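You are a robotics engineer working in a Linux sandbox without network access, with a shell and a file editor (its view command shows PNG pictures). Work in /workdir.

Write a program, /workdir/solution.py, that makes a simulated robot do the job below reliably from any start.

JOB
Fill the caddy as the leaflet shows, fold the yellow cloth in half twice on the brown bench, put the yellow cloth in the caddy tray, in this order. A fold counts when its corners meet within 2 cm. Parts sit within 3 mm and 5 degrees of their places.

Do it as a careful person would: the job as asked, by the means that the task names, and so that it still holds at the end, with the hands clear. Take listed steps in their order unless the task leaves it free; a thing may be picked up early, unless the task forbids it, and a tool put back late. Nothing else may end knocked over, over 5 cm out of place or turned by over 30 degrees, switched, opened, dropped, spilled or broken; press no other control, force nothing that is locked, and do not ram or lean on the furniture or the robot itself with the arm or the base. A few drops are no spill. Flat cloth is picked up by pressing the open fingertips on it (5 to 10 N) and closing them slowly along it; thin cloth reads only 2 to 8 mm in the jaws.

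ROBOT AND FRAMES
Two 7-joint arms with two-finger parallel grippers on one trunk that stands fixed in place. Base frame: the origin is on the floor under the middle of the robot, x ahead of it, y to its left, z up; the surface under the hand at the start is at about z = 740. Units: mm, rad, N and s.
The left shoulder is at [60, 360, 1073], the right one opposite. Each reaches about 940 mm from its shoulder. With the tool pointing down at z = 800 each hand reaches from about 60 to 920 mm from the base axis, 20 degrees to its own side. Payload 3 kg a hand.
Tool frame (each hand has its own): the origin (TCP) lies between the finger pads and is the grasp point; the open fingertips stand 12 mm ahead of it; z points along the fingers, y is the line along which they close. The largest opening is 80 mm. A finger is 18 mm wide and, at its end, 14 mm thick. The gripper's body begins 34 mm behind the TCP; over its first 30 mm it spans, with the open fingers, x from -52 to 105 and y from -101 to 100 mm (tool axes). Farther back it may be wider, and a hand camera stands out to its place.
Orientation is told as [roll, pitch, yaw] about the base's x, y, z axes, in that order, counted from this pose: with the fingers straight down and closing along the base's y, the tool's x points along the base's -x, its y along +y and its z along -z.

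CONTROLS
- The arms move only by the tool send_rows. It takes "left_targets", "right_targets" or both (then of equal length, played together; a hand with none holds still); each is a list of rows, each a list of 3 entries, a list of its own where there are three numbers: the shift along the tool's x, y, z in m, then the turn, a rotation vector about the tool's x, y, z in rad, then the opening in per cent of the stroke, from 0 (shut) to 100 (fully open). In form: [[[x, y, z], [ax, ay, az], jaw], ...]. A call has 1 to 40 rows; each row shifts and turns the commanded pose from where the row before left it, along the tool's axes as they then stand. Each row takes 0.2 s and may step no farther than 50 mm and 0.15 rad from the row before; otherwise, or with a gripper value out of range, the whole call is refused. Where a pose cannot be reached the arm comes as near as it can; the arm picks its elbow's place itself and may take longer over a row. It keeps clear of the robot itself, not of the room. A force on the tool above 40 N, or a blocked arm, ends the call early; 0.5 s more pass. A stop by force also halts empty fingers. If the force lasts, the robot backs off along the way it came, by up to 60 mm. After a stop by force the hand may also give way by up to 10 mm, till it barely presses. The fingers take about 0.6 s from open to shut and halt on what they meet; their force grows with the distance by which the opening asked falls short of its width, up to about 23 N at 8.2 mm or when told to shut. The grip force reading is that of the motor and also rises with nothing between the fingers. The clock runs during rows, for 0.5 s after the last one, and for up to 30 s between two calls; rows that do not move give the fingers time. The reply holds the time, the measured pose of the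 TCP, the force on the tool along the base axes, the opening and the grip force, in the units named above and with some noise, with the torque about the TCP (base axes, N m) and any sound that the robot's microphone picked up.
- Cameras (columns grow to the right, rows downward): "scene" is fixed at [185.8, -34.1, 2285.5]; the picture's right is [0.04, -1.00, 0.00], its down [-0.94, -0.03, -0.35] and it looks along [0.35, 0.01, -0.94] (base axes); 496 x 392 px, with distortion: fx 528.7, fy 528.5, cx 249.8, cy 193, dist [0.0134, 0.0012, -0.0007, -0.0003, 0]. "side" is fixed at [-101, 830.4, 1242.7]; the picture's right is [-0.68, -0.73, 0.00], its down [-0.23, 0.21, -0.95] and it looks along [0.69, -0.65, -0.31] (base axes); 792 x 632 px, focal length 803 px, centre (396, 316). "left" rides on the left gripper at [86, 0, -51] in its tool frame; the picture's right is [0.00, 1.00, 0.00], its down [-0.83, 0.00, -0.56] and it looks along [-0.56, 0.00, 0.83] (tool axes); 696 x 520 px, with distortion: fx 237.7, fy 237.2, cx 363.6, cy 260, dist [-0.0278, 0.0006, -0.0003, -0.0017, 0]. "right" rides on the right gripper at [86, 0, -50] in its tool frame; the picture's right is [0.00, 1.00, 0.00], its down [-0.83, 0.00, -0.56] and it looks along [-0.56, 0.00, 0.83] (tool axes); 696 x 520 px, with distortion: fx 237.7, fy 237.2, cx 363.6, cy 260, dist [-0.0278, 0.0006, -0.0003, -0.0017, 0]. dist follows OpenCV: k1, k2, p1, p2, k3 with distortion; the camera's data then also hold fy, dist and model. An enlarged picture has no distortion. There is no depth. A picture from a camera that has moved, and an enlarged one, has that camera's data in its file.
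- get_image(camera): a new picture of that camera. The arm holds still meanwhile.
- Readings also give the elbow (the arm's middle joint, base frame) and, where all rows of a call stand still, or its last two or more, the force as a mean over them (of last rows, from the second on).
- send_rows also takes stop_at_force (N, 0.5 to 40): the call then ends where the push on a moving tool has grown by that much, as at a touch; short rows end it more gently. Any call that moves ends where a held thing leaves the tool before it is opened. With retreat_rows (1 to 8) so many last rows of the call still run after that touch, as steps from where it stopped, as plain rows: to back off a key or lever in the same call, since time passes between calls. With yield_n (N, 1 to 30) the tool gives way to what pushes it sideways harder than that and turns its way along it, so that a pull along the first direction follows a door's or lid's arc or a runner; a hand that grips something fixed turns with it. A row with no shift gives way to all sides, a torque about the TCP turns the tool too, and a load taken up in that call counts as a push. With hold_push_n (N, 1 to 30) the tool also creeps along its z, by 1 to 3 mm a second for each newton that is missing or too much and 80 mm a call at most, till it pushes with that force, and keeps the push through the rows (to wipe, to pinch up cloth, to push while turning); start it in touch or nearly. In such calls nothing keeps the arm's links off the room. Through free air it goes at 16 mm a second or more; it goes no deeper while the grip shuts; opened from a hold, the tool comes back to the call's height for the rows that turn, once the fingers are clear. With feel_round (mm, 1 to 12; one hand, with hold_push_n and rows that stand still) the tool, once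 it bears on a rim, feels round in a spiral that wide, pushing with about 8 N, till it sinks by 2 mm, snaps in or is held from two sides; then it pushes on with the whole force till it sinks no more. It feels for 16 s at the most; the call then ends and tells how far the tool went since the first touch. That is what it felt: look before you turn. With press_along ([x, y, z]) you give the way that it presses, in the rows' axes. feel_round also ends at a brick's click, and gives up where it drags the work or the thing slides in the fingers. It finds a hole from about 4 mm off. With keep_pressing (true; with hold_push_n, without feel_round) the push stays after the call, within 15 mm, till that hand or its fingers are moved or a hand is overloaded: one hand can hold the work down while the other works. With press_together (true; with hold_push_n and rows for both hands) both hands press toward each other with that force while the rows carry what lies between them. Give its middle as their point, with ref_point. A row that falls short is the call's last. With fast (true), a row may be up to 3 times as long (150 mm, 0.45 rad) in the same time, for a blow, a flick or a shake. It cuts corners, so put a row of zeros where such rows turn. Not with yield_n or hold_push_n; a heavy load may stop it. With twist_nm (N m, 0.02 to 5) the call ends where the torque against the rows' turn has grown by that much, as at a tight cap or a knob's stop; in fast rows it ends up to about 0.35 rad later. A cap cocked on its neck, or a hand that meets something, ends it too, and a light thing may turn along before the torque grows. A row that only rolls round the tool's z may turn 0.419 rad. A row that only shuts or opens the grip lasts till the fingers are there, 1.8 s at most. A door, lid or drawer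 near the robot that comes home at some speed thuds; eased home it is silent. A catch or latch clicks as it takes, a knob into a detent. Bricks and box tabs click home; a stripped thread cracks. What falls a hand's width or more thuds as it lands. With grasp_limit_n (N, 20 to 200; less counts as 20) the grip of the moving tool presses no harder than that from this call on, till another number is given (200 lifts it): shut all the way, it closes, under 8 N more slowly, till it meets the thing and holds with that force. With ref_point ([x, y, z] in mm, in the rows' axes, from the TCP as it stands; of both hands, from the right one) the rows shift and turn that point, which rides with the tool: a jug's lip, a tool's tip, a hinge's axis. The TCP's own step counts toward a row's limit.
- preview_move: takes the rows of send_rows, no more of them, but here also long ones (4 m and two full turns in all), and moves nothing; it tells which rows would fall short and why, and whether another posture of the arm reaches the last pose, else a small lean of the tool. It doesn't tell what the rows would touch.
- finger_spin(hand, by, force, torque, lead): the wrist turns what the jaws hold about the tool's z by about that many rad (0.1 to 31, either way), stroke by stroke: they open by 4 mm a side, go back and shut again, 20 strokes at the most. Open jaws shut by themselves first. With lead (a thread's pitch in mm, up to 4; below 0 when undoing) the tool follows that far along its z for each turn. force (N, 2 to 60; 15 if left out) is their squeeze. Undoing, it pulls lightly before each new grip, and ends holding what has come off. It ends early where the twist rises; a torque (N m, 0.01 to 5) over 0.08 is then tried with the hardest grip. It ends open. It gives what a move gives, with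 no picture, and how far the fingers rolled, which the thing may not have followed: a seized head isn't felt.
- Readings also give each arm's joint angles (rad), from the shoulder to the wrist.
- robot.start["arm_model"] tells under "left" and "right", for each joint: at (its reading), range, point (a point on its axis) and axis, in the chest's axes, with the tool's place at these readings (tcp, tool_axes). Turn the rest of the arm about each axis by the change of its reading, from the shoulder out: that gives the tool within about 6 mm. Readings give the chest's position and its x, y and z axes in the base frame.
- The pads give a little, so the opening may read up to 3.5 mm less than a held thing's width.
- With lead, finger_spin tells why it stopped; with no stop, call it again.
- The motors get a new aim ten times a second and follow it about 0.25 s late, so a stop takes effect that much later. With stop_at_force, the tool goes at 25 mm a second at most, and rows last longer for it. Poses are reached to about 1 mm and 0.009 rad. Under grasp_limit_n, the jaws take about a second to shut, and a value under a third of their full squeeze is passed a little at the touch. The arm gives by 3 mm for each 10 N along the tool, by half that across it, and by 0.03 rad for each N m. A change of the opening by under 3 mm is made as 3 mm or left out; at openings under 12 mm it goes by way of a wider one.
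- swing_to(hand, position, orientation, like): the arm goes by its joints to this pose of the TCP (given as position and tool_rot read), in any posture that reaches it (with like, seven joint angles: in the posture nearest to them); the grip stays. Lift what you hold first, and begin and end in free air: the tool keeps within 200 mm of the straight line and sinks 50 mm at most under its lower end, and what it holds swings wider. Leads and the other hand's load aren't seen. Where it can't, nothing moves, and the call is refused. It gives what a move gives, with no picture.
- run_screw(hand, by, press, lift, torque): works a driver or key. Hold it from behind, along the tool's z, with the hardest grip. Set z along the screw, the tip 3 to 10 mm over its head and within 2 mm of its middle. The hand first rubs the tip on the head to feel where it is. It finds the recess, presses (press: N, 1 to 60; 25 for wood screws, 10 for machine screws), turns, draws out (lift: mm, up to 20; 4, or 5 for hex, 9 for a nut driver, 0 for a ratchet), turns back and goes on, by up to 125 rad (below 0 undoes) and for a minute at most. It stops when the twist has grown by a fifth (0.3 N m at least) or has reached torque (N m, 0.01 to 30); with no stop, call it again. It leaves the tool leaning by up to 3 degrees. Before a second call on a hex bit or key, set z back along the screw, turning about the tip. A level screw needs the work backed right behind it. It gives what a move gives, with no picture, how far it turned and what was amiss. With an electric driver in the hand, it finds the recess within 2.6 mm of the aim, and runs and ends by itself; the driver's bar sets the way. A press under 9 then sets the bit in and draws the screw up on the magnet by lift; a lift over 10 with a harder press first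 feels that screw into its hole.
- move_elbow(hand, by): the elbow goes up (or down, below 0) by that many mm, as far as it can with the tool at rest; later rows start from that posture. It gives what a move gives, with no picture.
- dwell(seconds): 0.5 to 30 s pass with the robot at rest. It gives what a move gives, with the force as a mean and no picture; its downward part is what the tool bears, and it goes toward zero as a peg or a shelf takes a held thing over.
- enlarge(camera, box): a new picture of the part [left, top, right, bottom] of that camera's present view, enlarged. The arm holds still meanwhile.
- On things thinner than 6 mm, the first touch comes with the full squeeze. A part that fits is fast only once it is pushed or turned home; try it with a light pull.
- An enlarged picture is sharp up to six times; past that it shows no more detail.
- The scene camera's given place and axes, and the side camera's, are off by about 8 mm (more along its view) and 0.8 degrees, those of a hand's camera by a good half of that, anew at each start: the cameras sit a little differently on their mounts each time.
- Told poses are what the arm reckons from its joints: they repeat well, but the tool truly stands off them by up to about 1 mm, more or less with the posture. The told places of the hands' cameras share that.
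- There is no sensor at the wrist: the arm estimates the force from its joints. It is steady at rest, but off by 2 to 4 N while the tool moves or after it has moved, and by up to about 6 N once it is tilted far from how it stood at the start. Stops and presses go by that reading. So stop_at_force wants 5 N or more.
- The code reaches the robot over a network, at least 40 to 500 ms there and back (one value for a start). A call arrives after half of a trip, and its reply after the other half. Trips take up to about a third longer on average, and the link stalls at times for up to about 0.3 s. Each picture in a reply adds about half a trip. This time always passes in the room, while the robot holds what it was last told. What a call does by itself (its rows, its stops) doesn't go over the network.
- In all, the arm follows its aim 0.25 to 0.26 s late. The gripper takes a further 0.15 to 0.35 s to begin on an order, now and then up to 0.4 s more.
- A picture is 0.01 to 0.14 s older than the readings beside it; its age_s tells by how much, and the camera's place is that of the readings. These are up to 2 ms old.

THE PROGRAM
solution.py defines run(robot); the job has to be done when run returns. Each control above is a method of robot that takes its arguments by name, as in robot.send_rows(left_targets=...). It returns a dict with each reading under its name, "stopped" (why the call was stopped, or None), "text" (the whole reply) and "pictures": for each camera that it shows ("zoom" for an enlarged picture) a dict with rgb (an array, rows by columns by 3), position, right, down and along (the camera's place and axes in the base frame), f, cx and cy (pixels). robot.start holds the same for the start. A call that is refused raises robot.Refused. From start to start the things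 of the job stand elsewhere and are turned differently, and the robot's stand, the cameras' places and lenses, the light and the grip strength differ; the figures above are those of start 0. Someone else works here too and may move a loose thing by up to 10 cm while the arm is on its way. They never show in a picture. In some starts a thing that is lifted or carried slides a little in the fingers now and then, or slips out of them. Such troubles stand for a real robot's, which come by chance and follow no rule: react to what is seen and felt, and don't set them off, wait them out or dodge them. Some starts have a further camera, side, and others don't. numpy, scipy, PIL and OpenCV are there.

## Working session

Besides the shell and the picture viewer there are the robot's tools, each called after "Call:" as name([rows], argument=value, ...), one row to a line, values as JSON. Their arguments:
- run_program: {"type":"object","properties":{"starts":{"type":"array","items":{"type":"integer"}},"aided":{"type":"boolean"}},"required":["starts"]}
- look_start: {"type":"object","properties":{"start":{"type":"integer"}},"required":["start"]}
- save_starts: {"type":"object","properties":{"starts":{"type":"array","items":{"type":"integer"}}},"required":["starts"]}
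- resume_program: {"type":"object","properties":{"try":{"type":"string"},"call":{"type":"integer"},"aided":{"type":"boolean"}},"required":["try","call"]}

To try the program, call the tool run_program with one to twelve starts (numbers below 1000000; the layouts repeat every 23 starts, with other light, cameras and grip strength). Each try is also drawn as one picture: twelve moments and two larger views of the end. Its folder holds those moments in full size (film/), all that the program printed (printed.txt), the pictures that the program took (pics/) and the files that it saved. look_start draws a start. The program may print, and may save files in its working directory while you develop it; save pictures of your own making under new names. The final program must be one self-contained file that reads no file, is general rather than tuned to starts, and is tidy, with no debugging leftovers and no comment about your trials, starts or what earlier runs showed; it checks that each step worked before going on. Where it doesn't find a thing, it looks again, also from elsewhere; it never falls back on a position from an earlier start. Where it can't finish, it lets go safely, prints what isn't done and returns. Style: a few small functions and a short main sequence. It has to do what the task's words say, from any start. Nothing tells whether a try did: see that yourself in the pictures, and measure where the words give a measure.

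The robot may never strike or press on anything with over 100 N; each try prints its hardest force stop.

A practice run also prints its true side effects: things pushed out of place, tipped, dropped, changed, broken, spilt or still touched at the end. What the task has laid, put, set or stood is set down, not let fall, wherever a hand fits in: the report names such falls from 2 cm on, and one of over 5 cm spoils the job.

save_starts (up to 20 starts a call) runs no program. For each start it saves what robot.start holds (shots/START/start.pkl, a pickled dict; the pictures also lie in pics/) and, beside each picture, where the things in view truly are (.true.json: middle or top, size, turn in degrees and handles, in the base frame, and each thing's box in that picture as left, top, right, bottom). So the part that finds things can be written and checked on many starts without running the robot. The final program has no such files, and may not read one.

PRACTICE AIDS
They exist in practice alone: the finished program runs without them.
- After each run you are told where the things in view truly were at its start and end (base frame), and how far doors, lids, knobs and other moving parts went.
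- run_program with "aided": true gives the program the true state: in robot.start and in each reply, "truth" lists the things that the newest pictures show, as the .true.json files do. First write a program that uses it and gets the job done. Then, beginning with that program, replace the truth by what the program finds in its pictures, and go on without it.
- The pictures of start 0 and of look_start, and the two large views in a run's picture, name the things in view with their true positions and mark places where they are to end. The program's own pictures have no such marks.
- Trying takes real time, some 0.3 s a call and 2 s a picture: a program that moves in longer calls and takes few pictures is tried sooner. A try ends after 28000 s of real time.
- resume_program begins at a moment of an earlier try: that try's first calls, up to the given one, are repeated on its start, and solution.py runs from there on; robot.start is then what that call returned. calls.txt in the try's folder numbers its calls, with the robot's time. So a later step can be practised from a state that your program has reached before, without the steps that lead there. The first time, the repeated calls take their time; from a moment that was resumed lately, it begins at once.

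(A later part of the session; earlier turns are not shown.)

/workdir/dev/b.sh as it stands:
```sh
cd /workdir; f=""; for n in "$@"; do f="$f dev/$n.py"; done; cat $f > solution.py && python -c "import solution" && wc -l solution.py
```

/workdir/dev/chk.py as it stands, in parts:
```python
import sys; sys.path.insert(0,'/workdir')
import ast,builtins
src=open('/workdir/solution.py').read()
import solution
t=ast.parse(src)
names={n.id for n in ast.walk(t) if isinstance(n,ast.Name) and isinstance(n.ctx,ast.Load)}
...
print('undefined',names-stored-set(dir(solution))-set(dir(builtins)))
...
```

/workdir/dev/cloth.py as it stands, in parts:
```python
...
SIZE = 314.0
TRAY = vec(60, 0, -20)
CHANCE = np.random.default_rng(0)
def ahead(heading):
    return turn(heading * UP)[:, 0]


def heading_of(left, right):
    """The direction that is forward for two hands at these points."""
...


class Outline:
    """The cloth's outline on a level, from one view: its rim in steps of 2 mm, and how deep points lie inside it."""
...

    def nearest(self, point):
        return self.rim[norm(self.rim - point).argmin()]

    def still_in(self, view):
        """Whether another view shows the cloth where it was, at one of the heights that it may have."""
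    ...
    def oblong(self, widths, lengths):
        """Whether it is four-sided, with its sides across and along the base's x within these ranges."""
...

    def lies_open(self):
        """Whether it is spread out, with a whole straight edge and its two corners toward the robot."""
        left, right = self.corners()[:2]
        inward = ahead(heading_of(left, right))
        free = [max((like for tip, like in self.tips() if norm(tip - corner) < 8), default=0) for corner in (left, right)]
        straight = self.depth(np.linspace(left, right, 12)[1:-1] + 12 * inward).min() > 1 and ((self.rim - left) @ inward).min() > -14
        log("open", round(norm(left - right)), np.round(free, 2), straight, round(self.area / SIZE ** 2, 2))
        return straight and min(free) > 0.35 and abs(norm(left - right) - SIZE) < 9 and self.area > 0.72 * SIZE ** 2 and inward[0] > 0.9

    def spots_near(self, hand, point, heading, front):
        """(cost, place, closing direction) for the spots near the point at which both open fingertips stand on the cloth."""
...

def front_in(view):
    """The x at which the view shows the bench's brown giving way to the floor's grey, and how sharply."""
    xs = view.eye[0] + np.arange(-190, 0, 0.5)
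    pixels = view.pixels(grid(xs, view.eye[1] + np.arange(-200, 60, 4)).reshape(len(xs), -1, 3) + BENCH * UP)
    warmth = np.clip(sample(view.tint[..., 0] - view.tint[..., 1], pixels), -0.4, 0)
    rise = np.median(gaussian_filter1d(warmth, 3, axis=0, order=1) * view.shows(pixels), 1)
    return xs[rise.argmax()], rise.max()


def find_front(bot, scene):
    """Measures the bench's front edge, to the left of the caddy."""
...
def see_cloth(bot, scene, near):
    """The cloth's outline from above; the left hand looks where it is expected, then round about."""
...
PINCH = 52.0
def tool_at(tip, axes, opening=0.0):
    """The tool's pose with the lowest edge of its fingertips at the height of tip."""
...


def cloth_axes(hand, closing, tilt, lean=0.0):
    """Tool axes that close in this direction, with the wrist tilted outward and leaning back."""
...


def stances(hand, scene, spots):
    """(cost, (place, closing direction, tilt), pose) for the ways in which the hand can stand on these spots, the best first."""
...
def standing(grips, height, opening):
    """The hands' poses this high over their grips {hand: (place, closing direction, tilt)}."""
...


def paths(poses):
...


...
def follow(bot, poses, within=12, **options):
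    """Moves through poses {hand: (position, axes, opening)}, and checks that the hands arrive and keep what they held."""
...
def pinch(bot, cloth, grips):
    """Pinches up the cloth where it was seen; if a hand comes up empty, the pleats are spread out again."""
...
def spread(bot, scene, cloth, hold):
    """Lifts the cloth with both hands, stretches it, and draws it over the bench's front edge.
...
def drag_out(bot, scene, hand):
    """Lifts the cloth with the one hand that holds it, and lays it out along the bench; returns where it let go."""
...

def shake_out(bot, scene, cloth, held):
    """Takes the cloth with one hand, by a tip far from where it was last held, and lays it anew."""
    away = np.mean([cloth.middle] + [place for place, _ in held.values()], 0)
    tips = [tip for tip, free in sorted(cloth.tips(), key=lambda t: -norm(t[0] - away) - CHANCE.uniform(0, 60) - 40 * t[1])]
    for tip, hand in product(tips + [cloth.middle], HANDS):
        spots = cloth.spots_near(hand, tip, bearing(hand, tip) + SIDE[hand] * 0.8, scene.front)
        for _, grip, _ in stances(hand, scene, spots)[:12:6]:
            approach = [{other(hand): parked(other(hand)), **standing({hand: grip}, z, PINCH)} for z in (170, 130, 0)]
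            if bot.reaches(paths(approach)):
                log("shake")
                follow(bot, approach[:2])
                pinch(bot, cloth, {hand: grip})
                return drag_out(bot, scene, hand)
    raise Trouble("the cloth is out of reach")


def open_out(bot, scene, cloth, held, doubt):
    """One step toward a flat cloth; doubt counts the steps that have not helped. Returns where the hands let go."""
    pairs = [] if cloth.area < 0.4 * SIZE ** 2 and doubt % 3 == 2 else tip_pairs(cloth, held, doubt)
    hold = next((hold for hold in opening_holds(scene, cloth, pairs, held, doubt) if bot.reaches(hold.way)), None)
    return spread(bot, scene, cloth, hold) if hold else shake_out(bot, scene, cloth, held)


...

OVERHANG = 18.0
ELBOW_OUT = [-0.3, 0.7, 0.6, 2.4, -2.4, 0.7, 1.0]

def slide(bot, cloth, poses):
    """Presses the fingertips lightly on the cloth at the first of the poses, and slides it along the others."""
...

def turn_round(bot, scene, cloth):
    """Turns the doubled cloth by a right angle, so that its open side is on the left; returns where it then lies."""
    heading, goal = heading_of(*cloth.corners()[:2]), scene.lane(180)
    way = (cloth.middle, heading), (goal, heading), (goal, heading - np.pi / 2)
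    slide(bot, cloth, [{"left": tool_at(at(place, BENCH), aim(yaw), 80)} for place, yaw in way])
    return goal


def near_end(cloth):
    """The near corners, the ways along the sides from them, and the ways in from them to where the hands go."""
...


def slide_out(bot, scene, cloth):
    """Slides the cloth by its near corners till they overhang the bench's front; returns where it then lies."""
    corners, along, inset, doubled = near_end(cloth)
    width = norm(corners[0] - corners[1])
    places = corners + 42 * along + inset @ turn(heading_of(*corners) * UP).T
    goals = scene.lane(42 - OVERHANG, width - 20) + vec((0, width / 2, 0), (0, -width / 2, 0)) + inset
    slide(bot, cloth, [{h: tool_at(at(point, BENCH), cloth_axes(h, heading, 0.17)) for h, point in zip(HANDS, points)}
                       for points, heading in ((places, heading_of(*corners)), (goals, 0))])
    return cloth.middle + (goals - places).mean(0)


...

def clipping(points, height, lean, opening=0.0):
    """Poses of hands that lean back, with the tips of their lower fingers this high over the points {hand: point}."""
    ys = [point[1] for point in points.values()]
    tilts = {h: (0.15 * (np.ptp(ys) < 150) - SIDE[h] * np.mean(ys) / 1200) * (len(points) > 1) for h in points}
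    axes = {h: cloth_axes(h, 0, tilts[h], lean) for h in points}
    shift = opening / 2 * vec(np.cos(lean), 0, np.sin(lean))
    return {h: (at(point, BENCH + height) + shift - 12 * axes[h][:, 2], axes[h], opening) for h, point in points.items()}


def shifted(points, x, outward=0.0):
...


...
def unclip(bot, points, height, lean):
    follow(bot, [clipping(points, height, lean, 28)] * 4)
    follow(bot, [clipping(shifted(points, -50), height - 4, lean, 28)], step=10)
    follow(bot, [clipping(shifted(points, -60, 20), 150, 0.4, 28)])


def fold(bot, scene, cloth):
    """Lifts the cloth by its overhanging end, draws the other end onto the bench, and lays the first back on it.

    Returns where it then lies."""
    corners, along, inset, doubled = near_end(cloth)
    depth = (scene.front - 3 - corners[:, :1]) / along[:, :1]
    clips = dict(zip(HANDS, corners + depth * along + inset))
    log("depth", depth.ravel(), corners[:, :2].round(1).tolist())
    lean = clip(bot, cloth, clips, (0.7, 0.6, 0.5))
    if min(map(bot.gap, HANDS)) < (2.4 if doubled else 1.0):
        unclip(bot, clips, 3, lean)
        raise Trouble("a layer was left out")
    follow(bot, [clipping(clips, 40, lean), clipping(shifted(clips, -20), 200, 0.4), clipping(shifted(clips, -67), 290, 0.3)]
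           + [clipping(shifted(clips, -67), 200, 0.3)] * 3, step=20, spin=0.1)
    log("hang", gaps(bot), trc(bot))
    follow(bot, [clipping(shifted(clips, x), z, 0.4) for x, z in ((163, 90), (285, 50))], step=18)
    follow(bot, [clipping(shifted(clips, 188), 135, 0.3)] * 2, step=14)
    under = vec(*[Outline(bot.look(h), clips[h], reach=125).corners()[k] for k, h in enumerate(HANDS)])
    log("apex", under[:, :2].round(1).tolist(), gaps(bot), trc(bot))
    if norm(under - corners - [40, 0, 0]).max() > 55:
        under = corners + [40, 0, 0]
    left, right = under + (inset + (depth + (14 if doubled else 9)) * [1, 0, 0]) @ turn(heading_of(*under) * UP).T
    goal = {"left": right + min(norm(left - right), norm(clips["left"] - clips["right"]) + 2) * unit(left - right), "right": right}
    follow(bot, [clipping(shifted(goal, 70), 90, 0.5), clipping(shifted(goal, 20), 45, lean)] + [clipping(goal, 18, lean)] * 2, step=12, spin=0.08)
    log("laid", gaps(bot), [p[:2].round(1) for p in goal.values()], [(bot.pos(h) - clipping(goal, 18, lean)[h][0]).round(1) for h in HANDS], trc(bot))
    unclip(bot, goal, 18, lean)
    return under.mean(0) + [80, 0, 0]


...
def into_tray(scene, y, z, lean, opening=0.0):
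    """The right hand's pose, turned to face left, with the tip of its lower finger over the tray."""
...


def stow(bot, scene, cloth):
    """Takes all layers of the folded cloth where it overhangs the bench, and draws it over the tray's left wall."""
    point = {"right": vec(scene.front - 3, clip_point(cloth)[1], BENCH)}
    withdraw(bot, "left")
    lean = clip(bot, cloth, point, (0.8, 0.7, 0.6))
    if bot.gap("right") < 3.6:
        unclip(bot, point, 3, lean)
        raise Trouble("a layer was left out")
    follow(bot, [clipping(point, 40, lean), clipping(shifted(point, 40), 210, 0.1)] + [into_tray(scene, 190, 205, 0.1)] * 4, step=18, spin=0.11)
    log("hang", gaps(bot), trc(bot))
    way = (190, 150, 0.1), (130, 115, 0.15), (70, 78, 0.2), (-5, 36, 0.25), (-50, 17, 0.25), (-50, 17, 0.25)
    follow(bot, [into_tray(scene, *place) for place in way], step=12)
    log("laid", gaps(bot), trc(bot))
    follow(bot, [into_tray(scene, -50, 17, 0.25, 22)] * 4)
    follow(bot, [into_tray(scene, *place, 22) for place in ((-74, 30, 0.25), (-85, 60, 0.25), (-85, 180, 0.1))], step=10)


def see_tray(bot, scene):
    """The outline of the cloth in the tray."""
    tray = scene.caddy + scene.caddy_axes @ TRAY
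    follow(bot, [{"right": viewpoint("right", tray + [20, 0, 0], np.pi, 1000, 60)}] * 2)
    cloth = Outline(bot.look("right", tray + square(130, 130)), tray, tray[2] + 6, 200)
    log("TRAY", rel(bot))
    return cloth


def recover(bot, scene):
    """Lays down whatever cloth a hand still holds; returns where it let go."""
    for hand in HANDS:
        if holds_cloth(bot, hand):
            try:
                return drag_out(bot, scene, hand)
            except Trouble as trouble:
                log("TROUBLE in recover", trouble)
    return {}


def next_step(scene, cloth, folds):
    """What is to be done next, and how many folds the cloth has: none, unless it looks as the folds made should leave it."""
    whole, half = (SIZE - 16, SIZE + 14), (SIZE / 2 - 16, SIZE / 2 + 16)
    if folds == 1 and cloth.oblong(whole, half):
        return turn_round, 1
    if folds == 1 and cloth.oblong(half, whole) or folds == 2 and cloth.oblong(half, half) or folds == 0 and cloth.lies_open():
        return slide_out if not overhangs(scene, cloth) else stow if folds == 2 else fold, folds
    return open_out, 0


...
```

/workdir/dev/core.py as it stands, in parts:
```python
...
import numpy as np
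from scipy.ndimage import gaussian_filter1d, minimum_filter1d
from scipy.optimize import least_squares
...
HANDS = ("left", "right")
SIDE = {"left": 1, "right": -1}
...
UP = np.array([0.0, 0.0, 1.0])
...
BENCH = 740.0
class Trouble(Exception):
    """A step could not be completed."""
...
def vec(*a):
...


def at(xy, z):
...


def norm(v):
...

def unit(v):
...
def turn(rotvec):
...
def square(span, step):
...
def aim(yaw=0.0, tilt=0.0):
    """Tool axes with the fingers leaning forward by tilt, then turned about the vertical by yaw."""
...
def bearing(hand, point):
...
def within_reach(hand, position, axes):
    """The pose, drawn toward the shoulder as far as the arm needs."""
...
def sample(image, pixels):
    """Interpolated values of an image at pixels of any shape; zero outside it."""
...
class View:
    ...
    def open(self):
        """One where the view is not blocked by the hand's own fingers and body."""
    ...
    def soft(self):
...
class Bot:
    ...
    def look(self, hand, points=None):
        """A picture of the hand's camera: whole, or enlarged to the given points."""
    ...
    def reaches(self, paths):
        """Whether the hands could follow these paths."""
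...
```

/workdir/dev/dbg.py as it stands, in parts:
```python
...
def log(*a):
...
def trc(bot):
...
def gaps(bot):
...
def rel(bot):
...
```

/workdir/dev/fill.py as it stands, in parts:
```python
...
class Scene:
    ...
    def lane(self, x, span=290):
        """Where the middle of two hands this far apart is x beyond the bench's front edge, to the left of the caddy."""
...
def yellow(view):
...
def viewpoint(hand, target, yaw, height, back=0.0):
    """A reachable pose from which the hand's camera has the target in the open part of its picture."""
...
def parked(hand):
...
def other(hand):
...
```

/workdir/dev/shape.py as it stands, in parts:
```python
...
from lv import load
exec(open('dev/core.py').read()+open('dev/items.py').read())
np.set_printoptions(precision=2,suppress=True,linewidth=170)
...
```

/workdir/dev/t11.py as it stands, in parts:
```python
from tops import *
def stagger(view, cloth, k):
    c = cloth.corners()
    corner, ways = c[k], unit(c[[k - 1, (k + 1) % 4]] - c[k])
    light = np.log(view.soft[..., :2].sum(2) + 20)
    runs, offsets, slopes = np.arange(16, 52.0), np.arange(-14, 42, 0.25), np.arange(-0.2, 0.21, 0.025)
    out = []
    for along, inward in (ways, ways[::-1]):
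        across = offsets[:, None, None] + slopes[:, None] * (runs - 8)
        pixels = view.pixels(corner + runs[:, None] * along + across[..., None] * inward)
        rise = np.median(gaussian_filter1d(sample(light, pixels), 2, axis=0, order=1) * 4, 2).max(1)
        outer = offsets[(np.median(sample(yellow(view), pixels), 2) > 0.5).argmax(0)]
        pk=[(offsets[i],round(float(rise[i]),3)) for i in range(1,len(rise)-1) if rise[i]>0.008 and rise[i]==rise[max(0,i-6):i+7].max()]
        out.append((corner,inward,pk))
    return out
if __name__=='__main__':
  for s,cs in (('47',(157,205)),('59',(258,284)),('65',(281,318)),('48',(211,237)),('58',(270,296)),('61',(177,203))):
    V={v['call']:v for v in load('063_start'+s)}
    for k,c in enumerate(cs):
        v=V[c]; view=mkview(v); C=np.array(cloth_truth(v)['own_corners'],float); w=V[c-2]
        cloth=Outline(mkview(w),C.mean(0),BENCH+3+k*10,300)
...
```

```bash
cd /workdir; cp dev/cloth.py dev/cloth_063.py; python - <<'E'
s=open('dev/cloth.py').read()
def rep(a,b,n=1):
    global s
    assert s.count(a)>=1,a
    s=s.replace(a,b)
rep('''    def nearest(self, point):
        return self.rim[norm(self.rim - point).argmin()]

''','')
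rep('''    def lies_open(self):
        """Whether it is spread out, with a whole straight edge and its two corners toward the robot."""
        left, right = self.corners()[:2]
        inward = ahead(heading_of(left, right))
''','''    def lies_open(self, drooping):
        """Whether it is spread out, with a whole straight edge and its two corners toward the robot."""
        left, right = self.corners()[:2]
        inward = ahead(heading_of(left, right))
        if drooping:
            return abs(norm(left - right) - SIZE + 5) < 15 and self.area > 0.68 * SIZE ** 2 and inward[0] > 0.9
''')
rep('''def front_in(view):''','''def stagger(view, cloth, k):
    """How far apart the layers' corners lie at the outline's k-th corner, as the shadows under their edges show it."""
    corners = cloth.corners()
    ways = unit(corners[[k - 1, k + 1]] - corners[k])
    runs, offsets, slopes = np.arange(16, 52.0), np.arange(-20, 40, 0.25), np.arange(-0.2, 0.21, 0.025)
    across = (offsets[:, None, None] + slopes[:, None] * (runs - 8))[..., None]
    steps = []
    for along, inward in (ways, ways[::-1]):
        pixels = view.pixels(corners[k] + runs[:, None] * along + across * inward)
        light = np.log(sample(view.soft[..., :2].sum(2), pixels) + 20)
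        rise = np.median(gaussian_filter1d(light, 2, axis=0, order=1), 2).max(1)
        on_cloth = np.median(sample(yellow(view), pixels), 2).max(1) > 0.5
        edges = offsets[(rise > 0.012) & (rise == maximum_filter1d(rise, 13)) & np.roll(on_cloth, -6)]
        steps.append(np.ptp(edges) if len(edges) else 0.0)
        log("edges", edges)
    return norm(vec(*steps))


def front_in(view):''')
a=s.index('def shake_out'); b=s.index('def open_out')
s=s[:a]+'''def shake_out(bot, scene, cloth, places):
    """Takes the cloth with one hand, at the first of the places that it reaches, and lays it anew."""
    for place, hand in product(places, HANDS):
        spots = cloth.spots_near(hand, place, bearing(hand, place) + SIDE[hand] * 0.8, scene.front)
        for _, grip, _ in stances(hand, scene, spots)[:12:6]:
            approach = [{other(hand): parked(other(hand)), **standing({hand: grip}, z, PINCH)} for z in (170, 140, 0)]
            if bot.reaches(paths(approach)):
                log("shake")
                follow(bot, approach[:2])
                pinch(bot, cloth, {hand: grip})
                return drag_out(bot, scene, hand)
    raise Trouble("the cloth is out of reach")


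'''+s[b:]
rep('''    return spread(bot, scene, cloth, hold) if hold else shake_out(bot, scene, cloth, held)
''','''    if hold:
        return spread(bot, scene, cloth, hold)
    last = np.mean([cloth.middle] + [place for place, _ in held.values()], 0)
    tips = sorted(cloth.tips(), key=lambda tip: -norm(tip[0] - last) - CHANCE.uniform(0, 60) - 40 * tip[1])
    return shake_out(bot, scene, cloth, [tip for tip, _ in tips] + [cloth.middle])
''')
a=s.index('def turn_round'); b=s.index('def clipping')
s=s[:a]+'''def steer(bot, cloth, way):
    """Slides the folded cloth with the open left hand through [(place, yaw), ...]; returns the last place."""
    slide(bot, cloth, [{"left": tool_at(at(place, BENCH), aim(yaw), 80)} for place, yaw in way])
    return way[-1][0]


def turn_round(bot, scene, cloth):
    """Turns the doubled cloth by a right angle, so that its open side is on the left; returns where it then lies."""
    heading, square_on = heading_of(*cloth.corners()[:2]), -np.pi / 2 - 0.035
    return steer(bot, cloth, [(cloth.middle, heading), (scene.lane(180, 200), heading), (scene.lane(180, 200), square_on),
                              (scene.lane(175, 137), square_on)])


def is_doubled(cloth):
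    return norm(np.subtract(*cloth.corners()[:2])) < 0.75 * SIZE


def overhang_for(cloth):
    """How far the cloth is to stand out over the bench's front: the thicker it is, the less it droops."""
    return 22.0 if cloth.area < 0.37 * SIZE ** 2 else 18.0


def slide_out(bot, scene, cloth):
    """Slides the cloth till its near edge overhangs the bench's front; returns where it then lies."""
    near = cloth.corners()[:2]
    heading = heading_of(*near)
    if is_doubled(cloth):
        return steer(bot, cloth, [(near.mean(0) + 60 * ahead(heading), heading), (scene.lane(60 - overhang_for(cloth), 137), 0)])
    outward = (norm(near[0] - near[1]) / 2 - 16) * vec(1, -1)[:, None]
    ends = (near.mean(0) + 42 * ahead(heading), heading), (scene.lane(42 - overhang_for(cloth)), 0)
    slide(bot, cloth, [{h: tool_at(at(point, BENCH), cloth_axes(h, yaw, 0.17)) for h, point in zip(HANDS, middle + outward * ahead(yaw + np.pi / 2))}
                       for middle, yaw in ends])
    return scene.lane(130)


def overhangs(scene, cloth):
    """Whether the cloth's near edge is ready to be taken from the front."""
    left, right = cloth.corners()[:2]
    log("overhang", round(scene.front - left[0], 1), round(scene.front - right[0], 1))
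    spare = scene.front - vec(left[0], right[0]) - overhang_for(cloth) + 2
    return (np.abs(spare) < overhang_for(cloth) - vec(13.5, 11.5)).all() and right[1] > scene.caddy[1] + 205


'''+s[b:]
rep('''    follow(bot, [clipping(shifted(points, -50), height - 4, lean, 28)], step=10)
    follow(bot, [clipping(shifted(points, -60, 20), 150, 0.4, 28)])
''','''    follow(bot, [clipping(shifted(points, -50), height - 4, lean - 0.2, 28)], within=30, step=10)
    follow(bot, [clipping(shifted(points, -60, 20), 150, 0.4, 28)])
''')
a=s.index('    corners, along, inset, doubled = near_end(cloth)\n    depth'); b=s.index('    log("depth"')
s=s[:a]+'''    doubled, corners = is_doubled(cloth), cloth.corners()[:2]
    along, inset = unit(cloth.corners()[[3, 2]] - corners), vec((0, -16, 0), (0, 32 if doubled else 16, 0))
    depth = (scene.front - 3 - corners[:, :1]) / along[:, :1]
    clips = dict(zip(HANDS, corners + depth * along + inset))
'''+s[b:]
rep('''    follow(bot, [clipping(shifted(clips, x), z, 0.4) for x, z in ((163, 90), (285, 50))], step=18)
    follow(bot, [clipping(shifted(clips, 188), 135, 0.3)] * 2, step=14)
''','''    follow(bot, [clipping(shifted(clips, 163), 90, 0.4), clipping(shifted(clips, 282 if doubled else 298), 47, 0.5)], within=25, step=18)
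    follow(bot, [clipping(shifted(clips, 185), 138, 0.17)] * 2, within=25, step=14, spin=0.08)
''')
rep('''    left, right = under + (inset + (depth + (14 if doubled else 9)) * [1, 0, 0]) @ turn(heading_of(*under) * UP).T
''','''    fall_back = vec(10.5, 2, 0) if doubled else vec(10, 4, 0)
    left, right = under + (inset + depth * [1, 0, 0] + fall_back) @ turn(heading_of(*under) * UP).T
''')
a=s.index('def see_tray'); b=s.index('def recover')
s=s[:a]+'''def see_tray(bot, scene):
    """The outline of the cloth in the tray."""
    tray = scene.caddy + scene.caddy_axes @ TRAY
    follow(bot, [{"right": viewpoint("right", tray + [20, 0, 0], np.pi, 1000, 60)}] * 2)
    cloth = Outline(bot.look("right", tray + square(130, 130)), tray, tray[2] + 4, 200)
    log("TRAY", rel(bot))
    return cloth


def corners_meet(bot, cloth):
    """Looks closely at the open corner of the twice folded cloth, on the bench or in the tray."""
    hand, k, offset, yaw = ("left", 0, (-15, 15, 85), -np.pi / 4) if cloth.level == BENCH else ("right", 1, (-25, 35, 165), np.pi / 2)
    corner = cloth.corners()[k]
    follow(bot, [{hand: (*within_reach(hand, corner + offset, aim(yaw)), 80)}] * 2)
    apart = stagger(bot.look(hand, corner + 0.25 * (cloth.middle - corner) + square(45, 45)), cloth, k)
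    log("CLOSE", round(apart, 1), rel(bot))
    return apart < 18 or DEV_NO_REDO


'''+s[b:]
a=s.index('def next_step')
s=s[:a]+'''WHOLE, HALF = (SIZE - 24, SIZE + 14), (SIZE / 2 - 22, SIZE / 2 + 16)


def next_step(bot, scene, cloth, folds, tries):
    """What is to be done next with a cloth that has got so many folds; it is opened out unless it looks as they should leave it."""
    if folds == 1 and cloth.oblong(WHOLE, HALF):
        return turn_round
    if folds == 0 and cloth.lies_open(drooping=tries > 0) or folds == 1 and cloth.oblong(HALF, WHOLE):
        return fold if overhangs(scene, cloth) else slide_out
    if folds == 2 and cloth.oblong(HALF, HALF) and (tries > 0 or corners_meet(bot, cloth)):
        return stow if overhangs(scene, cloth) else slide_out
    return open_out


def fold_and_stow(bot, scene):
    """Opens the cloth out, folds it twice and puts it in the tray; looks after each step, and starts over where one has failed."""
    find_front(bot, scene)
    folds, tries, near, held, best, doubt = None, 0, scene.cloth, {}, 0, 0
    for _ in range(STEPS):
        cloth, near = see_cloth(bot, scene, near), scene.lane(160)
        try:
            step = next_step(bot, scene, cloth, folds, tries) if tries < 6 else open_out
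            log("STATE", folds, step.__name__, tries, doubt, rel(bot))
            tries += 1
            if step == open_out:
                folds, tries = 0, 0
                best, doubt = (cloth.area, 0) if cloth.area > 1.06 * best else (0.95 * best, doubt + 1)
                held = open_out(bot, scene, cloth, held, doubt)
                continue
            near = step(bot, scene, cloth)
            if step == fold:
                folds, tries, held, best = folds + 1, 0, {}, 0
            if step == stow:
                folds, cloth = None, see_tray(bot, scene)
                if cloth.oblong(HALF, HALF) and corners_meet(bot, cloth):
                    return
                held, near = shake_out(bot, scene, cloth, [cloth.middle]), scene.lane(160)
        except Trouble as trouble:
            log("TROUBLE", trouble, gaps(bot), trc(bot))
            held = recover(bot, scene) or held
    raise Trouble("the cloth is not folded")


STEPS = 40
DEV_NO_REDO = False
'''
rep('''    follow(bot, [into_tray(scene, *place, 22) for place in ((-74, 30, 0.25), (-85, 60, 0.25), (-85, 180, 0.1))], step=10)
''','''    follow(bot, [into_tray(scene, *place, 22) for place in ((-74, 30, 0.25), (-85, 60, 0.25), (-85, 180, 0.1))], step=10)
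    return scene.lane(160)
''')
rep('''OVERHANG = 18.0
''','')
open('dev/cloth.py','w').write(s)
s=open('dev/core.py').read()
rep('gaussian_filter1d, minimum_filter1d','gaussian_filter1d, maximum_filter1d, minimum_filter1d')
open('dev/core.py','w').write(s)
E
sh dev/b.sh core items fill cloth quick c17 dbg; python dev/chk.py
ls runs | grep 007; cat runs/007_start7/log.txt | cut -c1-220 | head -70
```

```text
1693 solution.py
undefined set()
unused {'on_level', 'fill_caddy'}
007_start0
007_start1
007_start18
007_start3
007_start7
007_start9
[8 c6] survey 4 {'oil bottle': (([696., 233., 740.]), (0.62)), 'wax brush': (([810., 235., 740.]), (0.52)), 'touch-up pen': (([780., 155., 740.]), (0.5)), 'wax tin': (([930., 225., 740.]), (0.55)), 'filler stick': (([560
[21 c15] mount {'left': ([ 0.96,  1.4 ,  1.  , -0.01,  0.  ,  0.  ]), 'right': ([-1.14,  6.68, -0.26, -0.01,  0.01,  0.  ])} [ 730.14 -471.11  768.  ] 0.0005028599440299149 {'oil bottle': ([709.2, 239.2, 740. ]), 'wax br
[21 c15] PLAN oil bottle 13.0 right [41. 43. -7.] [ 652.12 -431.15  748.  ]
[31 c17] spot oil bottle [707.21 239.24 740.  ] 0.62
[34 c19] spot oil bottle [706.96 240.09 740.  ] 0.53
[36 c21] spot oil bottle [707.52 240.3  740.  ] 0.36
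[38 c22] gripped 23.1 [-0.35  0.28 95.9 ] [-1.1  2.5  1.5] TRUE [708.0, 240.0, 790.0] tilt 0 z [740.0, 840.0]
[38 c23] A [0.17 0.18 0.3 ] [-0.53  0.14] [707.56 238.47 740.3 ] TRUE [708.0, 240.0, 790.0] tilt 0 z [740.0, 840.0]
[44 c27] slide 0.54 [ 0.  -0.   1.5] -> [ 0.41 -1.    0.49] [ 0.04 -0.  ] [ 652.34 -432.46  810.39] TRUE [654.0, -432.0, 860.0] tilt 1 z [810.0, 910.0]
[44 c27] caddy [ 728.47 -470.78  768.24] [-1.67  0.33  0.24]
[49 c31] near [-0.06  0.7  -0.11]
[52 c32] INSERT oil bottle (0, 0) 0.7 [-1.3  1.2  0.6] TRUE [652.0, -431.0, 798.0] tilt 0 z [748.0, 848.0]
[54 c34] left TRUE [652.0, -430.0, 798.0] tilt 0 z [748.0, 848.0]
[54 c34] PLAN wax brush 14.6 left [  0.  31. -35.] [575.   0. 740.]
[61 c36] spot wax brush [825.61 244.58 740.  ] 0.65
[63 c38] spot wax brush [824.98 244.86 740.  ] 0.58
[64 c40] spot wax brush [825.88 244.96 740.  ] 0.46
[69 c43] gripped 20.6 [-0.41 -0.23 95.9 ] [-0.1  0.8 -1.6] TRUE [823.0, 244.0, 801.0] tilt 0 z [740.0, 861.0]
[69 c44] A [-1.69  0.24  1.44] [ 0.2  -0.47] [824.94 244.75 741.44] TRUE [823.0, 244.0, 801.0] tilt 0 z [740.0, 861.0]
[74 c48] slide 0.59 [-0.  -0.  -4.5] -> [-1.15 -0.12 -2.79] [-0.13  0.87] [573.3    0.65 779.16] TRUE [573.0, 1.0, 837.0] tilt 1 z [777.0, 898.0]
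[79 c52] near [ 0.3  -0.04  0.36]
[81 c53] stand 2.5 TRUE [574.0, 0.0, 801.0] tilt 0 z [740.0, 861.0]
[84 c55] left TRUE [574.0, 0.0, 800.0] tilt 0 z [740.0, 861.0]
[84 c55] PLAN wax brush 15.2 right [  0.  35. -54.] [ 652.49 -510.81  748.  ]
[90 c57] spot wax brush [575.   0. 740.] 0.59
[92 c59] spot wax brush [573.56  -0.52 740.  ] 0.44
[94 c61] spot wax brush [573.79  -0.43 740.  ] 0.4
[96 c62] gripped 20.8 [-0.92  0.68 96.5 ] [ 0.3 -2.1  0. ] TRUE [574.0, 1.0, 801.0] tilt 1 z [740.0, 861.0]
[96 c63] A [0.11 0.17 0.11] [0.03 0.56] [574.31  -0.08 740.11] TRUE [574.0, 1.0, 801.0] tilt 1 z [740.0, 861.0]
[102 c67] slide 0.36 [0. 0. 0.] -> [ 0.58 -0.3  -0.  ] [ 0.21 -0.07] [ 652.1  -512.27  809.12] TRUE [652.0, -510.0, 870.0] tilt 0 z [809.0, 931.0]
[102 c67] caddy [ 729.91 -470.84  768.91] [ 1.44 -0.05  0.91]
[104 c68] near [-0.21 -0.08  0.11]
[107 c69] INSERT wax brush (0, 0) 0.1 [-0.7  0.4  0.7] TRUE [654.0, -509.0, 809.0] tilt 0 z [748.0, 869.0]
[110 c71] left TRUE [654.0, -509.0, 808.0] tilt 0 z [748.0, 869.0]
[110 c71] PLAN touch-up pen 18.1 left [  8. -15. -35.] [575.   0. 740.]
[116 c73] spot touch-up pen [795.37 163.54 740.  ] 0.74
[118 c75] spot touch-up pen [796.66 162.16 740.  ] 0.67
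[120 c77] spot touch-up pen [795.88 164.13 740.  ] 0.67
[122 c78] gripped 16.4 [-0.83  1.   92.6 ] [ 1.3  1.2 -0.1] TRUE [794.0, 165.0, 796.0] tilt 1 z [740.0, 852.0]
[122 c79] A [-1.61  0.25  2.42] [-0.52  0.42] [794.84 164.56 742.42] TRUE [794.0, 165.0, 796.0] tilt 1 z [740.0, 852.0]
[127 c83] slide 0.55 [-0.  -0.  -1.5] -> [-0.13  0.71  0.31] [-0.14 -0.16] [576.37   0.18 782.23] TRUE [575.0, 0.0, 836.0] tilt 0 z [780.0, 892.0]
[132 c87] near [-0.45 -0.12 -0.56]
[134 c88] stand 2.5 TRUE [575.0, 0.0, 796.0] tilt 1 z [740.0, 852.0]
[136 c90] left TRUE [574.0, 1.0, 796.0] tilt 0 z [740.0, 852.0]
[136 c90] PLAN touch-up pen 10.0 right [-24.  35. -60.] [ 653.84 -573.94  748.  ]
[143 c92] spot touch-up pen [569.  -4. 740.] 0.87
[145 c94] spot touch-up pen [574.02   0.32 740.  ] 0.8
[146 c96] spot touch-up pen [574.04   0.41 740.  ] 0.71
[149 c97] gripped 16.4 [-0.21 -0.02 92.1 ] [0.1 0.4 1.3] TRUE [574.0, 1.0, 796.0] tilt 0 z [740.0, 852.0]
[149 c98] A [ 0.34  0.19 -0.13] [-0.17  0.27] [574.48   0.97 739.87] TRUE [574.0, 1.0, 796.0] tilt 0 z [740.0, 852.0]
[155 c102] slide 0.56 [-0.  0. -3.] -> [ 0.6  -0.78 -0.43] [ 0.32 -0.2 ] [ 653.02 -575.69  809.34] TRUE [653.0, -574.0, 866.0] tilt 0 z [810.0, 922.0]
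[155 c102] caddy [ 730.17 -471.53  768.47] [ 0.26 -0.69  0.47]
[160 c106] near [-0.23 -0.45 -0.85]
[163 c107] INSERT touch-up pen (0, 0) -0.6 [-1.1 -1.7  1.6] TRUE [655.0, -572.0, 804.0] tilt 0 z [748.0, 860.0]
[165 c109] left TRUE [655.0, -572.0, 804.0] tilt 0 z [748.0, 860.0]
[165 c109] PLAN wax tin -0.5 left [ 37.  -9. -15.] [575.   0. 740.]
[172 c111] spot wax tin [932.09 227.69 740.  ] 0.69
[174 c113] spot wax tin [933.29 227.73 740.  ] 0.42
[176 c115] spot wax tin [929.57 226.25 740.  ] 0.34
[180 c117] gripped 54.0 [ 0.63 -0.12 35.7 ] [ 1.   0.3 -1.1] TRUE [932.0, 228.0, 761.0] tilt 0 z [740.0, 783.0]
[180 c118] A [-0.63  0.16  1.91] [ 0.9  -0.07] [930.68 227.77 741.91] TRUE [932.0, 228.0, 761.0] tilt 0 z [740.0, 783.0]
[186 c122] slide 0.5 [1.88 0.   1.55] -> [-0.52 -0.27 -0.1 ] [-0.16 -0.1 ] [575.85   0.31 782.19] TRUE [577.0, 0.0, 802.0] tilt 1 z [780.0, 824.0]
[191 c126] near [0.16 1.36 0.3 ]
[193 c127] stand 1.8 TRUE [577.0, -1.0, 762.0] tilt 0 z [740.0, 783.0]
[196 c129] left TRUE [576.0, 0.0, 761.0] tilt 0 z [740.0, 783.0]
[196 c129] PLAN wax tin 12.9 right [33. 25. -3.] [ 594.26 -386.7   748.  ]
[202 c131] spot wax tin [575.   0. 740.] 0.75
[205 c133] spot wax tin [580.91   2.57 740.  ] 0.48
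[207 c135] spot wax tin [573.09   0.95 740.  ] 0.24
[209 c136] gripped 54.0 [-0.59  0.24 36.5 ] [-1.4  2.   0.6] TRUE [576.0, 1.0, 761.0] tilt 0 z [740.0, 783.0]
```

```bash
cd /workdir; for s in 7 0 1 18 3 9; do echo "== $s $(tail -1 runs/007_start$s/log.txt)"; grep -e INSERT -e TROUBLE -e STOPPED -e MOVED -e "stand" runs/007_start$s/log.txt | sed -e 's/^\[[0-9]* c\([0-9]*\)\]/\1/' -e 's/\[[^]]*\] TRUE/T/' -e 's/\.0//g' -e 's/  */ /g' -e 's/stopped in row//' | grep -v "(0, 0) -\?[0-4]\.\|stand -\?[0-4]\." | cut -c1-135 | head -24; done; cat runs/007_start0/printed.txt | head; ls runs/007_start0
```

```text
== 7 [305 c201] real 516
146 INSERT wax tin (0, 0) 1 T [594, -385, 770] tilt 0 z [748, 791]
165 INSERT filler stick (0, 0) 19.6 T [591, -475, 806] tilt 1 z [766, 845]
182 STOPPED  16 (right hand): the held thing left the tool; the commanded pose is now the measured one
182 TROUBLE the right hand did not get there:  16 (right hand): the held thing left the tool; the commanded pose is now the measured on
183 TROUBLE TRUE [644, 33, 752] tilt 90 z [736, 768]
== 0 [359 c245] real 603
101 STOPPED  4 (left hand): the held thing left the tool; the commanded pose is now the measured one
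101 TROUBLE the left hand did not get there:  4 (left hand): the held thing left the tool; the commanded pose is now the measured one 0
102 TROUBLE TRUE [884, 329, 761] tilt 0 z [740, 783]
120 STOPPED  9 (left hand): the held thing left the tool; the commanded pose is now the measured one
120 TROUBLE the left hand did not get there:  9 (left hand): the held thing left the tool; the commanded pose is now the measured one 0
121 TROUBLE TRUE [820, 207, 761] tilt 0 z [740, 783]
148 INSERT wax tin (0, 0) 6 T [596, -236, 771] tilt 3 z [747, 794]
195 INSERT filler stick (0, 0) 19.4 T [592, -326, 806] tilt 2 z [766, 845]
204 INSERT filler stick (0, 0) 19.9 T [591, -326, 807] tilt 2 z [767, 846]
213 INSERT filler stick (1.3, 0) 1 T [592, -325, 787] tilt 2 z [748, 827]
225 STOPPED  13 (left hand): the held thing left the tool; the commanded pose is now the measured one
225 TROUBLE the left hand did not get there:  13 (left hand): the held thing left the tool; the commanded pose is now the measured one 
226 TROUBLE TRUE [668, 99, 752] tilt 90 z [735, 769]
== 1 [353 c311] real 660
119 TROUBLE the left hand did not get there: None 28 80.1 TRUE [577, 179, 829] tilt 0 z [790, 868]
120 TROUBLE TRUE [577, 179, 829] tilt 0 z [790, 868]
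184 INSERT graphite puffer (0, 0) 27.5 T [598, -254, 816] tilt 1 z [768, 865]
193 INSERT graphite puffer (0, 0) 30.3 T [603, -252, 817] tilt 11 z [767, 867]
202 INSERT graphite puffer (1.3, 0) 30.7 T [605, -251, 817] tilt 11 z [767, 867]
211 INSERT graphite puffer (-1.3, 0) 30.4 T [604, -254, 817] tilt 11 z [768, 866]
220 INSERT graphite puffer (0, 1.2) 19 T [603, -253, 806] tilt 15 z [756, 855]
229 INSERT graphite puffer (0, -1.2) 28.8 T [605, -255, 817] tilt 11 z [768, 867]
238 INSERT graphite puffer (2.6, 0) 30.6 T [607, -252, 817] tilt 12 z [768, 867]
247 INSERT graphite puffer (-2.6, 0) 18.8 T [602, -254, 806] tilt 15 z [756, 855]
248 TROUBLE the graphite puffer does not go into its hole 80.1 22.7 TRUE [602, -254, 830] tilt 15 z [781, 880]
249 TROUBLE TRUE [602, -254, 830] tilt 15 z [781, 880]
267 STOPPED  1 (right hand): the force on the tool passed its limit at 46 N (the readings are from after the stop); the commanded pose 
291 TROUBLE the caddy is no longer at its place 80.1 22.7 TRUE [601, -293, 858] tilt 0 z [810, 906]
292 TROUBLE TRUE [601, -293, 858] tilt 0 z [810, 906]
== 18 [331 c234] real 580
52 INSERT wax brush (0, 0) -0 T [654, -709, 809] tilt 0 z [748, 869]
91 INSERT wax tin (0, 0) 17.8 T [587, -581, 790] tilt 4 z [765, 814]
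100 INSERT wax tin (0, 0) 18.8 T [590, -585, 788] tilt 6 z [762, 813]
109 INSERT wax tin (1.3, 0) 18.4 T [593, -585, 787] tilt 6 z [762, 813]
116 INSERT wax tin (-1.3, 0) 18.2 T [587, -584, 789] tilt 5 z [764, 814]
125 INSERT wax tin (0, 1.2) 19.2 T [590, -584, 789] tilt 7 z [762, 815]
134 INSERT wax tin (0, -1.2) 19.4 T [587, -586, 788] tilt 9 z [761, 815]
143 INSERT wax tin (2.6, 0) 24.8 T [592, -588, 791] tilt 10 z [763, 818]
152 INSERT wax tin (-2.6, 0) 28 T [586, -586, 787] tilt 22 z [752, 821]
153 TROUBLE the wax tin does not go into its hole 80 52.1 TRUE [587, -586, 812] tilt 22 z [777, 846]
154 TROUBLE TRUE [586, -586, 812] tilt 22 z [778, 846]
193 INSERT filler stick (0, 0) 19.9 T [591, -676, 806] tilt 2 z [767, 846]
222 INSERT graphite puffer (0, 0) 18.5 T [591, -756, 814] tilt 0 z [766, 862]
231 INSERT graphite puffer (0, 0) 0 T [591, -756, 796] tilt 1 z [748, 844]
== 3 [218 c168] real 397
82 STOPPED  15 (right hand): the held thing left the tool; the commanded pose is now the measured one
82 TROUBLE the right hand did not get there:  15 (right hand): the held thing left the tool; the commanded pose is now the measured one
83 TROUBLE TRUE [602, -234, 761] tilt 0 z [740, 783]
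147 INSERT graphite puffer (0, 0) 20.2 T [590, -556, 816] tilt 2 z [767, 864]
156 INSERT graphite puffer (0, 0) 19.7 T [590, -555, 816] tilt 3 z [767, 864]
165 INSERT graphite puffer (1.3, 0) 0.4 T [591, -555, 796] tilt 0 z [748, 844]
== 9 [304 c202] real 503
71 stand 1 TRUE [575, -1, 801] tilt 0 z [740, 861]
125 INSERT touch-up pen (0, 0) -1 T [655, -473, 804] tilt 0 z [748, 860]
181 INSERT graphite puffer (0, 0) 20.7 T [589, -456, 816] tilt 1 z [768, 864]
190 INSERT graphite puffer (0, 0) 19.1 T [591, -456, 815] tilt 0 z [767, 863]
199 INSERT graphite puffer (1.3, 0) 0 T [591, -456, 796] tilt 1 z [748, 844]
calls.txt
film
film.png
log.txt
pics
printed.txt
solution.py
views.pkl
```

```bash
cd /workdir; for s in 7 0 1 18 3 9; do echo "== $s"; grep -e PLAN -e "] slide" -e "held thing left" -e gripped runs/007_start$s/log.txt | grep -v TROUBLE | awk '/PLAN/{printf "\n %s t%s: ",$5,$8 $9; n=0} /gripped/{printf "gap %s ",$4} /slide/{if(n++==0){match($0,/tilt.*/); printf "%s ",substr($0,RSTART)}} /STOPPED/{printf "OUT"}' | tr -d '[]' | tr '\n' '|'; echo; done; grep -A3 -B3 "left the tool" runs/007_start0/calls.txt | cut -c1-200 | head -30
```

```text
== 7
| bottle t41.43.: gap 23.1 tilt 1 z 810.0, 910.0 | brush t0.: gap 20.6 tilt 1 z 777.0, 898.0 | brush t0.: gap 20.8 tilt 0 z 809.0, 931.0 | pen t8.: gap 16.4 tilt 0 z 780.0, 892.0 | pen t-24.35.: gap 16.4 tilt 0 z 810.0, 922.0 | tin t37.: gap 54.0 tilt 1 z 780.0, 824.0 | tin t33.25.: gap 54.0 tilt 1 z 808.0, 853.0 | stick t22.51.: gap 27.9 tilt 2 z 809.0, 888.0 | puffer t22.36.: gap 22.7 OUT| puffer t41.-7.: 
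== 0
| bottle t15.45.: gap 23.2 tilt 0 z 810.0, 910.0 | brush t28.49.: gap 21.3 tilt 0 z 809.0, 931.0 | pen t8.: gap 16.5 tilt 0 z 781.0, 893.0 | pen t22.35.: gap 16.5 tilt 1 z 808.0, 921.0 | tin t22.: gap 54.0 OUT| tin t15.: gap 54.3 OUT| tin t15.: gap 54.0 tilt 0 z 808.0, 851.0 | stick t8.: gap 28.1 tilt 0 z 781.0, 859.0 | stick t28.35.: gap 28.1 tilt 2 z 808.0, 887.0 | puffer t8.: gap 23.0 OUT| puffer t-24.51.: 
== 1
| bottle t8.: gap 23.0 tilt 0 z 807.0, 907.0 | brush t15.: gap 21.0 tilt 0 z 809.0, 930.0 | pen t0.: gap 16.5 tilt 0 z 779.0, 891.0 | pen t28.39.: gap 16.5 tilt 1 z 810.0, 922.0 | tin t22.: gap 54.3 tilt 0 z 807.0, 851.0 | stick t41.: gap 28.0 | stick t22.46.: gap 28.0 tilt 2 z 808.0, 887.0 | puffer t8.: gap 23.0 tilt 0 z 781.0, 877.0 | puffer t28.49.: gap 22.7 tilt 0 z 810.0, 906.0 | puffer t15.22.: gap 21.0 tilt 0 z 783.0, 879.0 | puffer t28.37.: gap 22.7 | puffer t28.7.: 
== 18
| bottle t33.: gap 23.2 tilt 1 z 810.0, 911.0 | brush t8.: gap 20.6 tilt 0 z 810.0, 931.0 | pen t-12.20.: gap 16.4 tilt 0 z 811.0, 923.0 | tin t15.: gap 53.2 tilt 2 z 811.0, 856.0 | tin t28.: | tin t33.: | stick t28.27.: gap 27.8 tilt 1 z 808.0, 887.0 | puffer t28.25.: gap 22.8 tilt 1 z 805.0, 901.0 
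== 3
| bottle t8.: gap 23.3 tilt 0 z 809.0, 909.0 | brush t41.52.: gap 21.2 tilt 1 z 809.0, 930.0 | pen t22.50.: gap 16.6 tilt 1 z 808.0, 920.0 | tin t15.: gap 54.0 OUT| tin t28.: gap 54.0 tilt 2 z 802.0, 846.0 | stick t22.38.: gap 28.1 tilt 2 z 808.0, 887.0 | puffer t28.49.: gap 22.9 tilt 0 z 809.0, 905.0 
== 9
| bottle t8.: gap 23.0 tilt 0 z 781.0, 881.0 | bottle t8.: gap 22.9 tilt 0 z 810.0, 910.0 | brush t8.: gap 20.6 tilt 0 z 781.0, 902.0 | brush t0.: gap 20.7 tilt 0 z 810.0, 931.0 | pen t0.: gap 16.4 tilt 1 z 781.0, 893.0 | pen t-24.35.: gap 16.4 tilt 0 z 811.0, 923.0 | tin t22.: gap 53.8 tilt 2 z 809.0, 855.0 | stick t22.40.: gap 28.1 tilt 2 z 808.0, 887.0 | puffer t22.46.: gap 22.7 tilt 1 z 806.0, 903.0 
```

```bash
cd /workdir; grep -e "] A " -e "] slide" runs/007_start3/log.txt | cut -c1-22 | tr '\n' ' '; python dev/lv.py 4 460 007_start3:23,27,59,63,96,100,116,120,139,143,142,119
```

```text
[32 c23] A [-0.64  0.3 [37 c27] slide 0.56 [0 [56 c42] A [-0.91  0.3 [62 c46] slide 0.46 [  [80 c61] A [-0.43  0.5 [87 c65] slide 0.45 [  [107 c81] A [-3.12  0. [135 c100] A [-1.74  0 [138 c104] slide 0.44  [156 c119] A [-1.23  1 [163 c123] slide 0.57  [184 c138] A [-0.88  0 [193 c142] slide 0.5 [ [200 c151] slide 0.52  [209 c160] slide 0.53  Traceback (most recent call last):
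  File "/workdir/dev/lv.py", line 13, in <module>
    im=V[int(c)]['pic']['rgb'][...,::-1].copy(); cv2.putText(im,f"{run.split('_')[1]} c{c}",(5,22),0,.8,(0,0,255),2); ims.append(im)
       ~^^^^^^^^
KeyError: 63
```

```bash
cd /workdir; python dev/lv.py 4 460 007_start3:23,27,61,65,100,104,119,123,138,142,141,122
```

```text
(no output)
```

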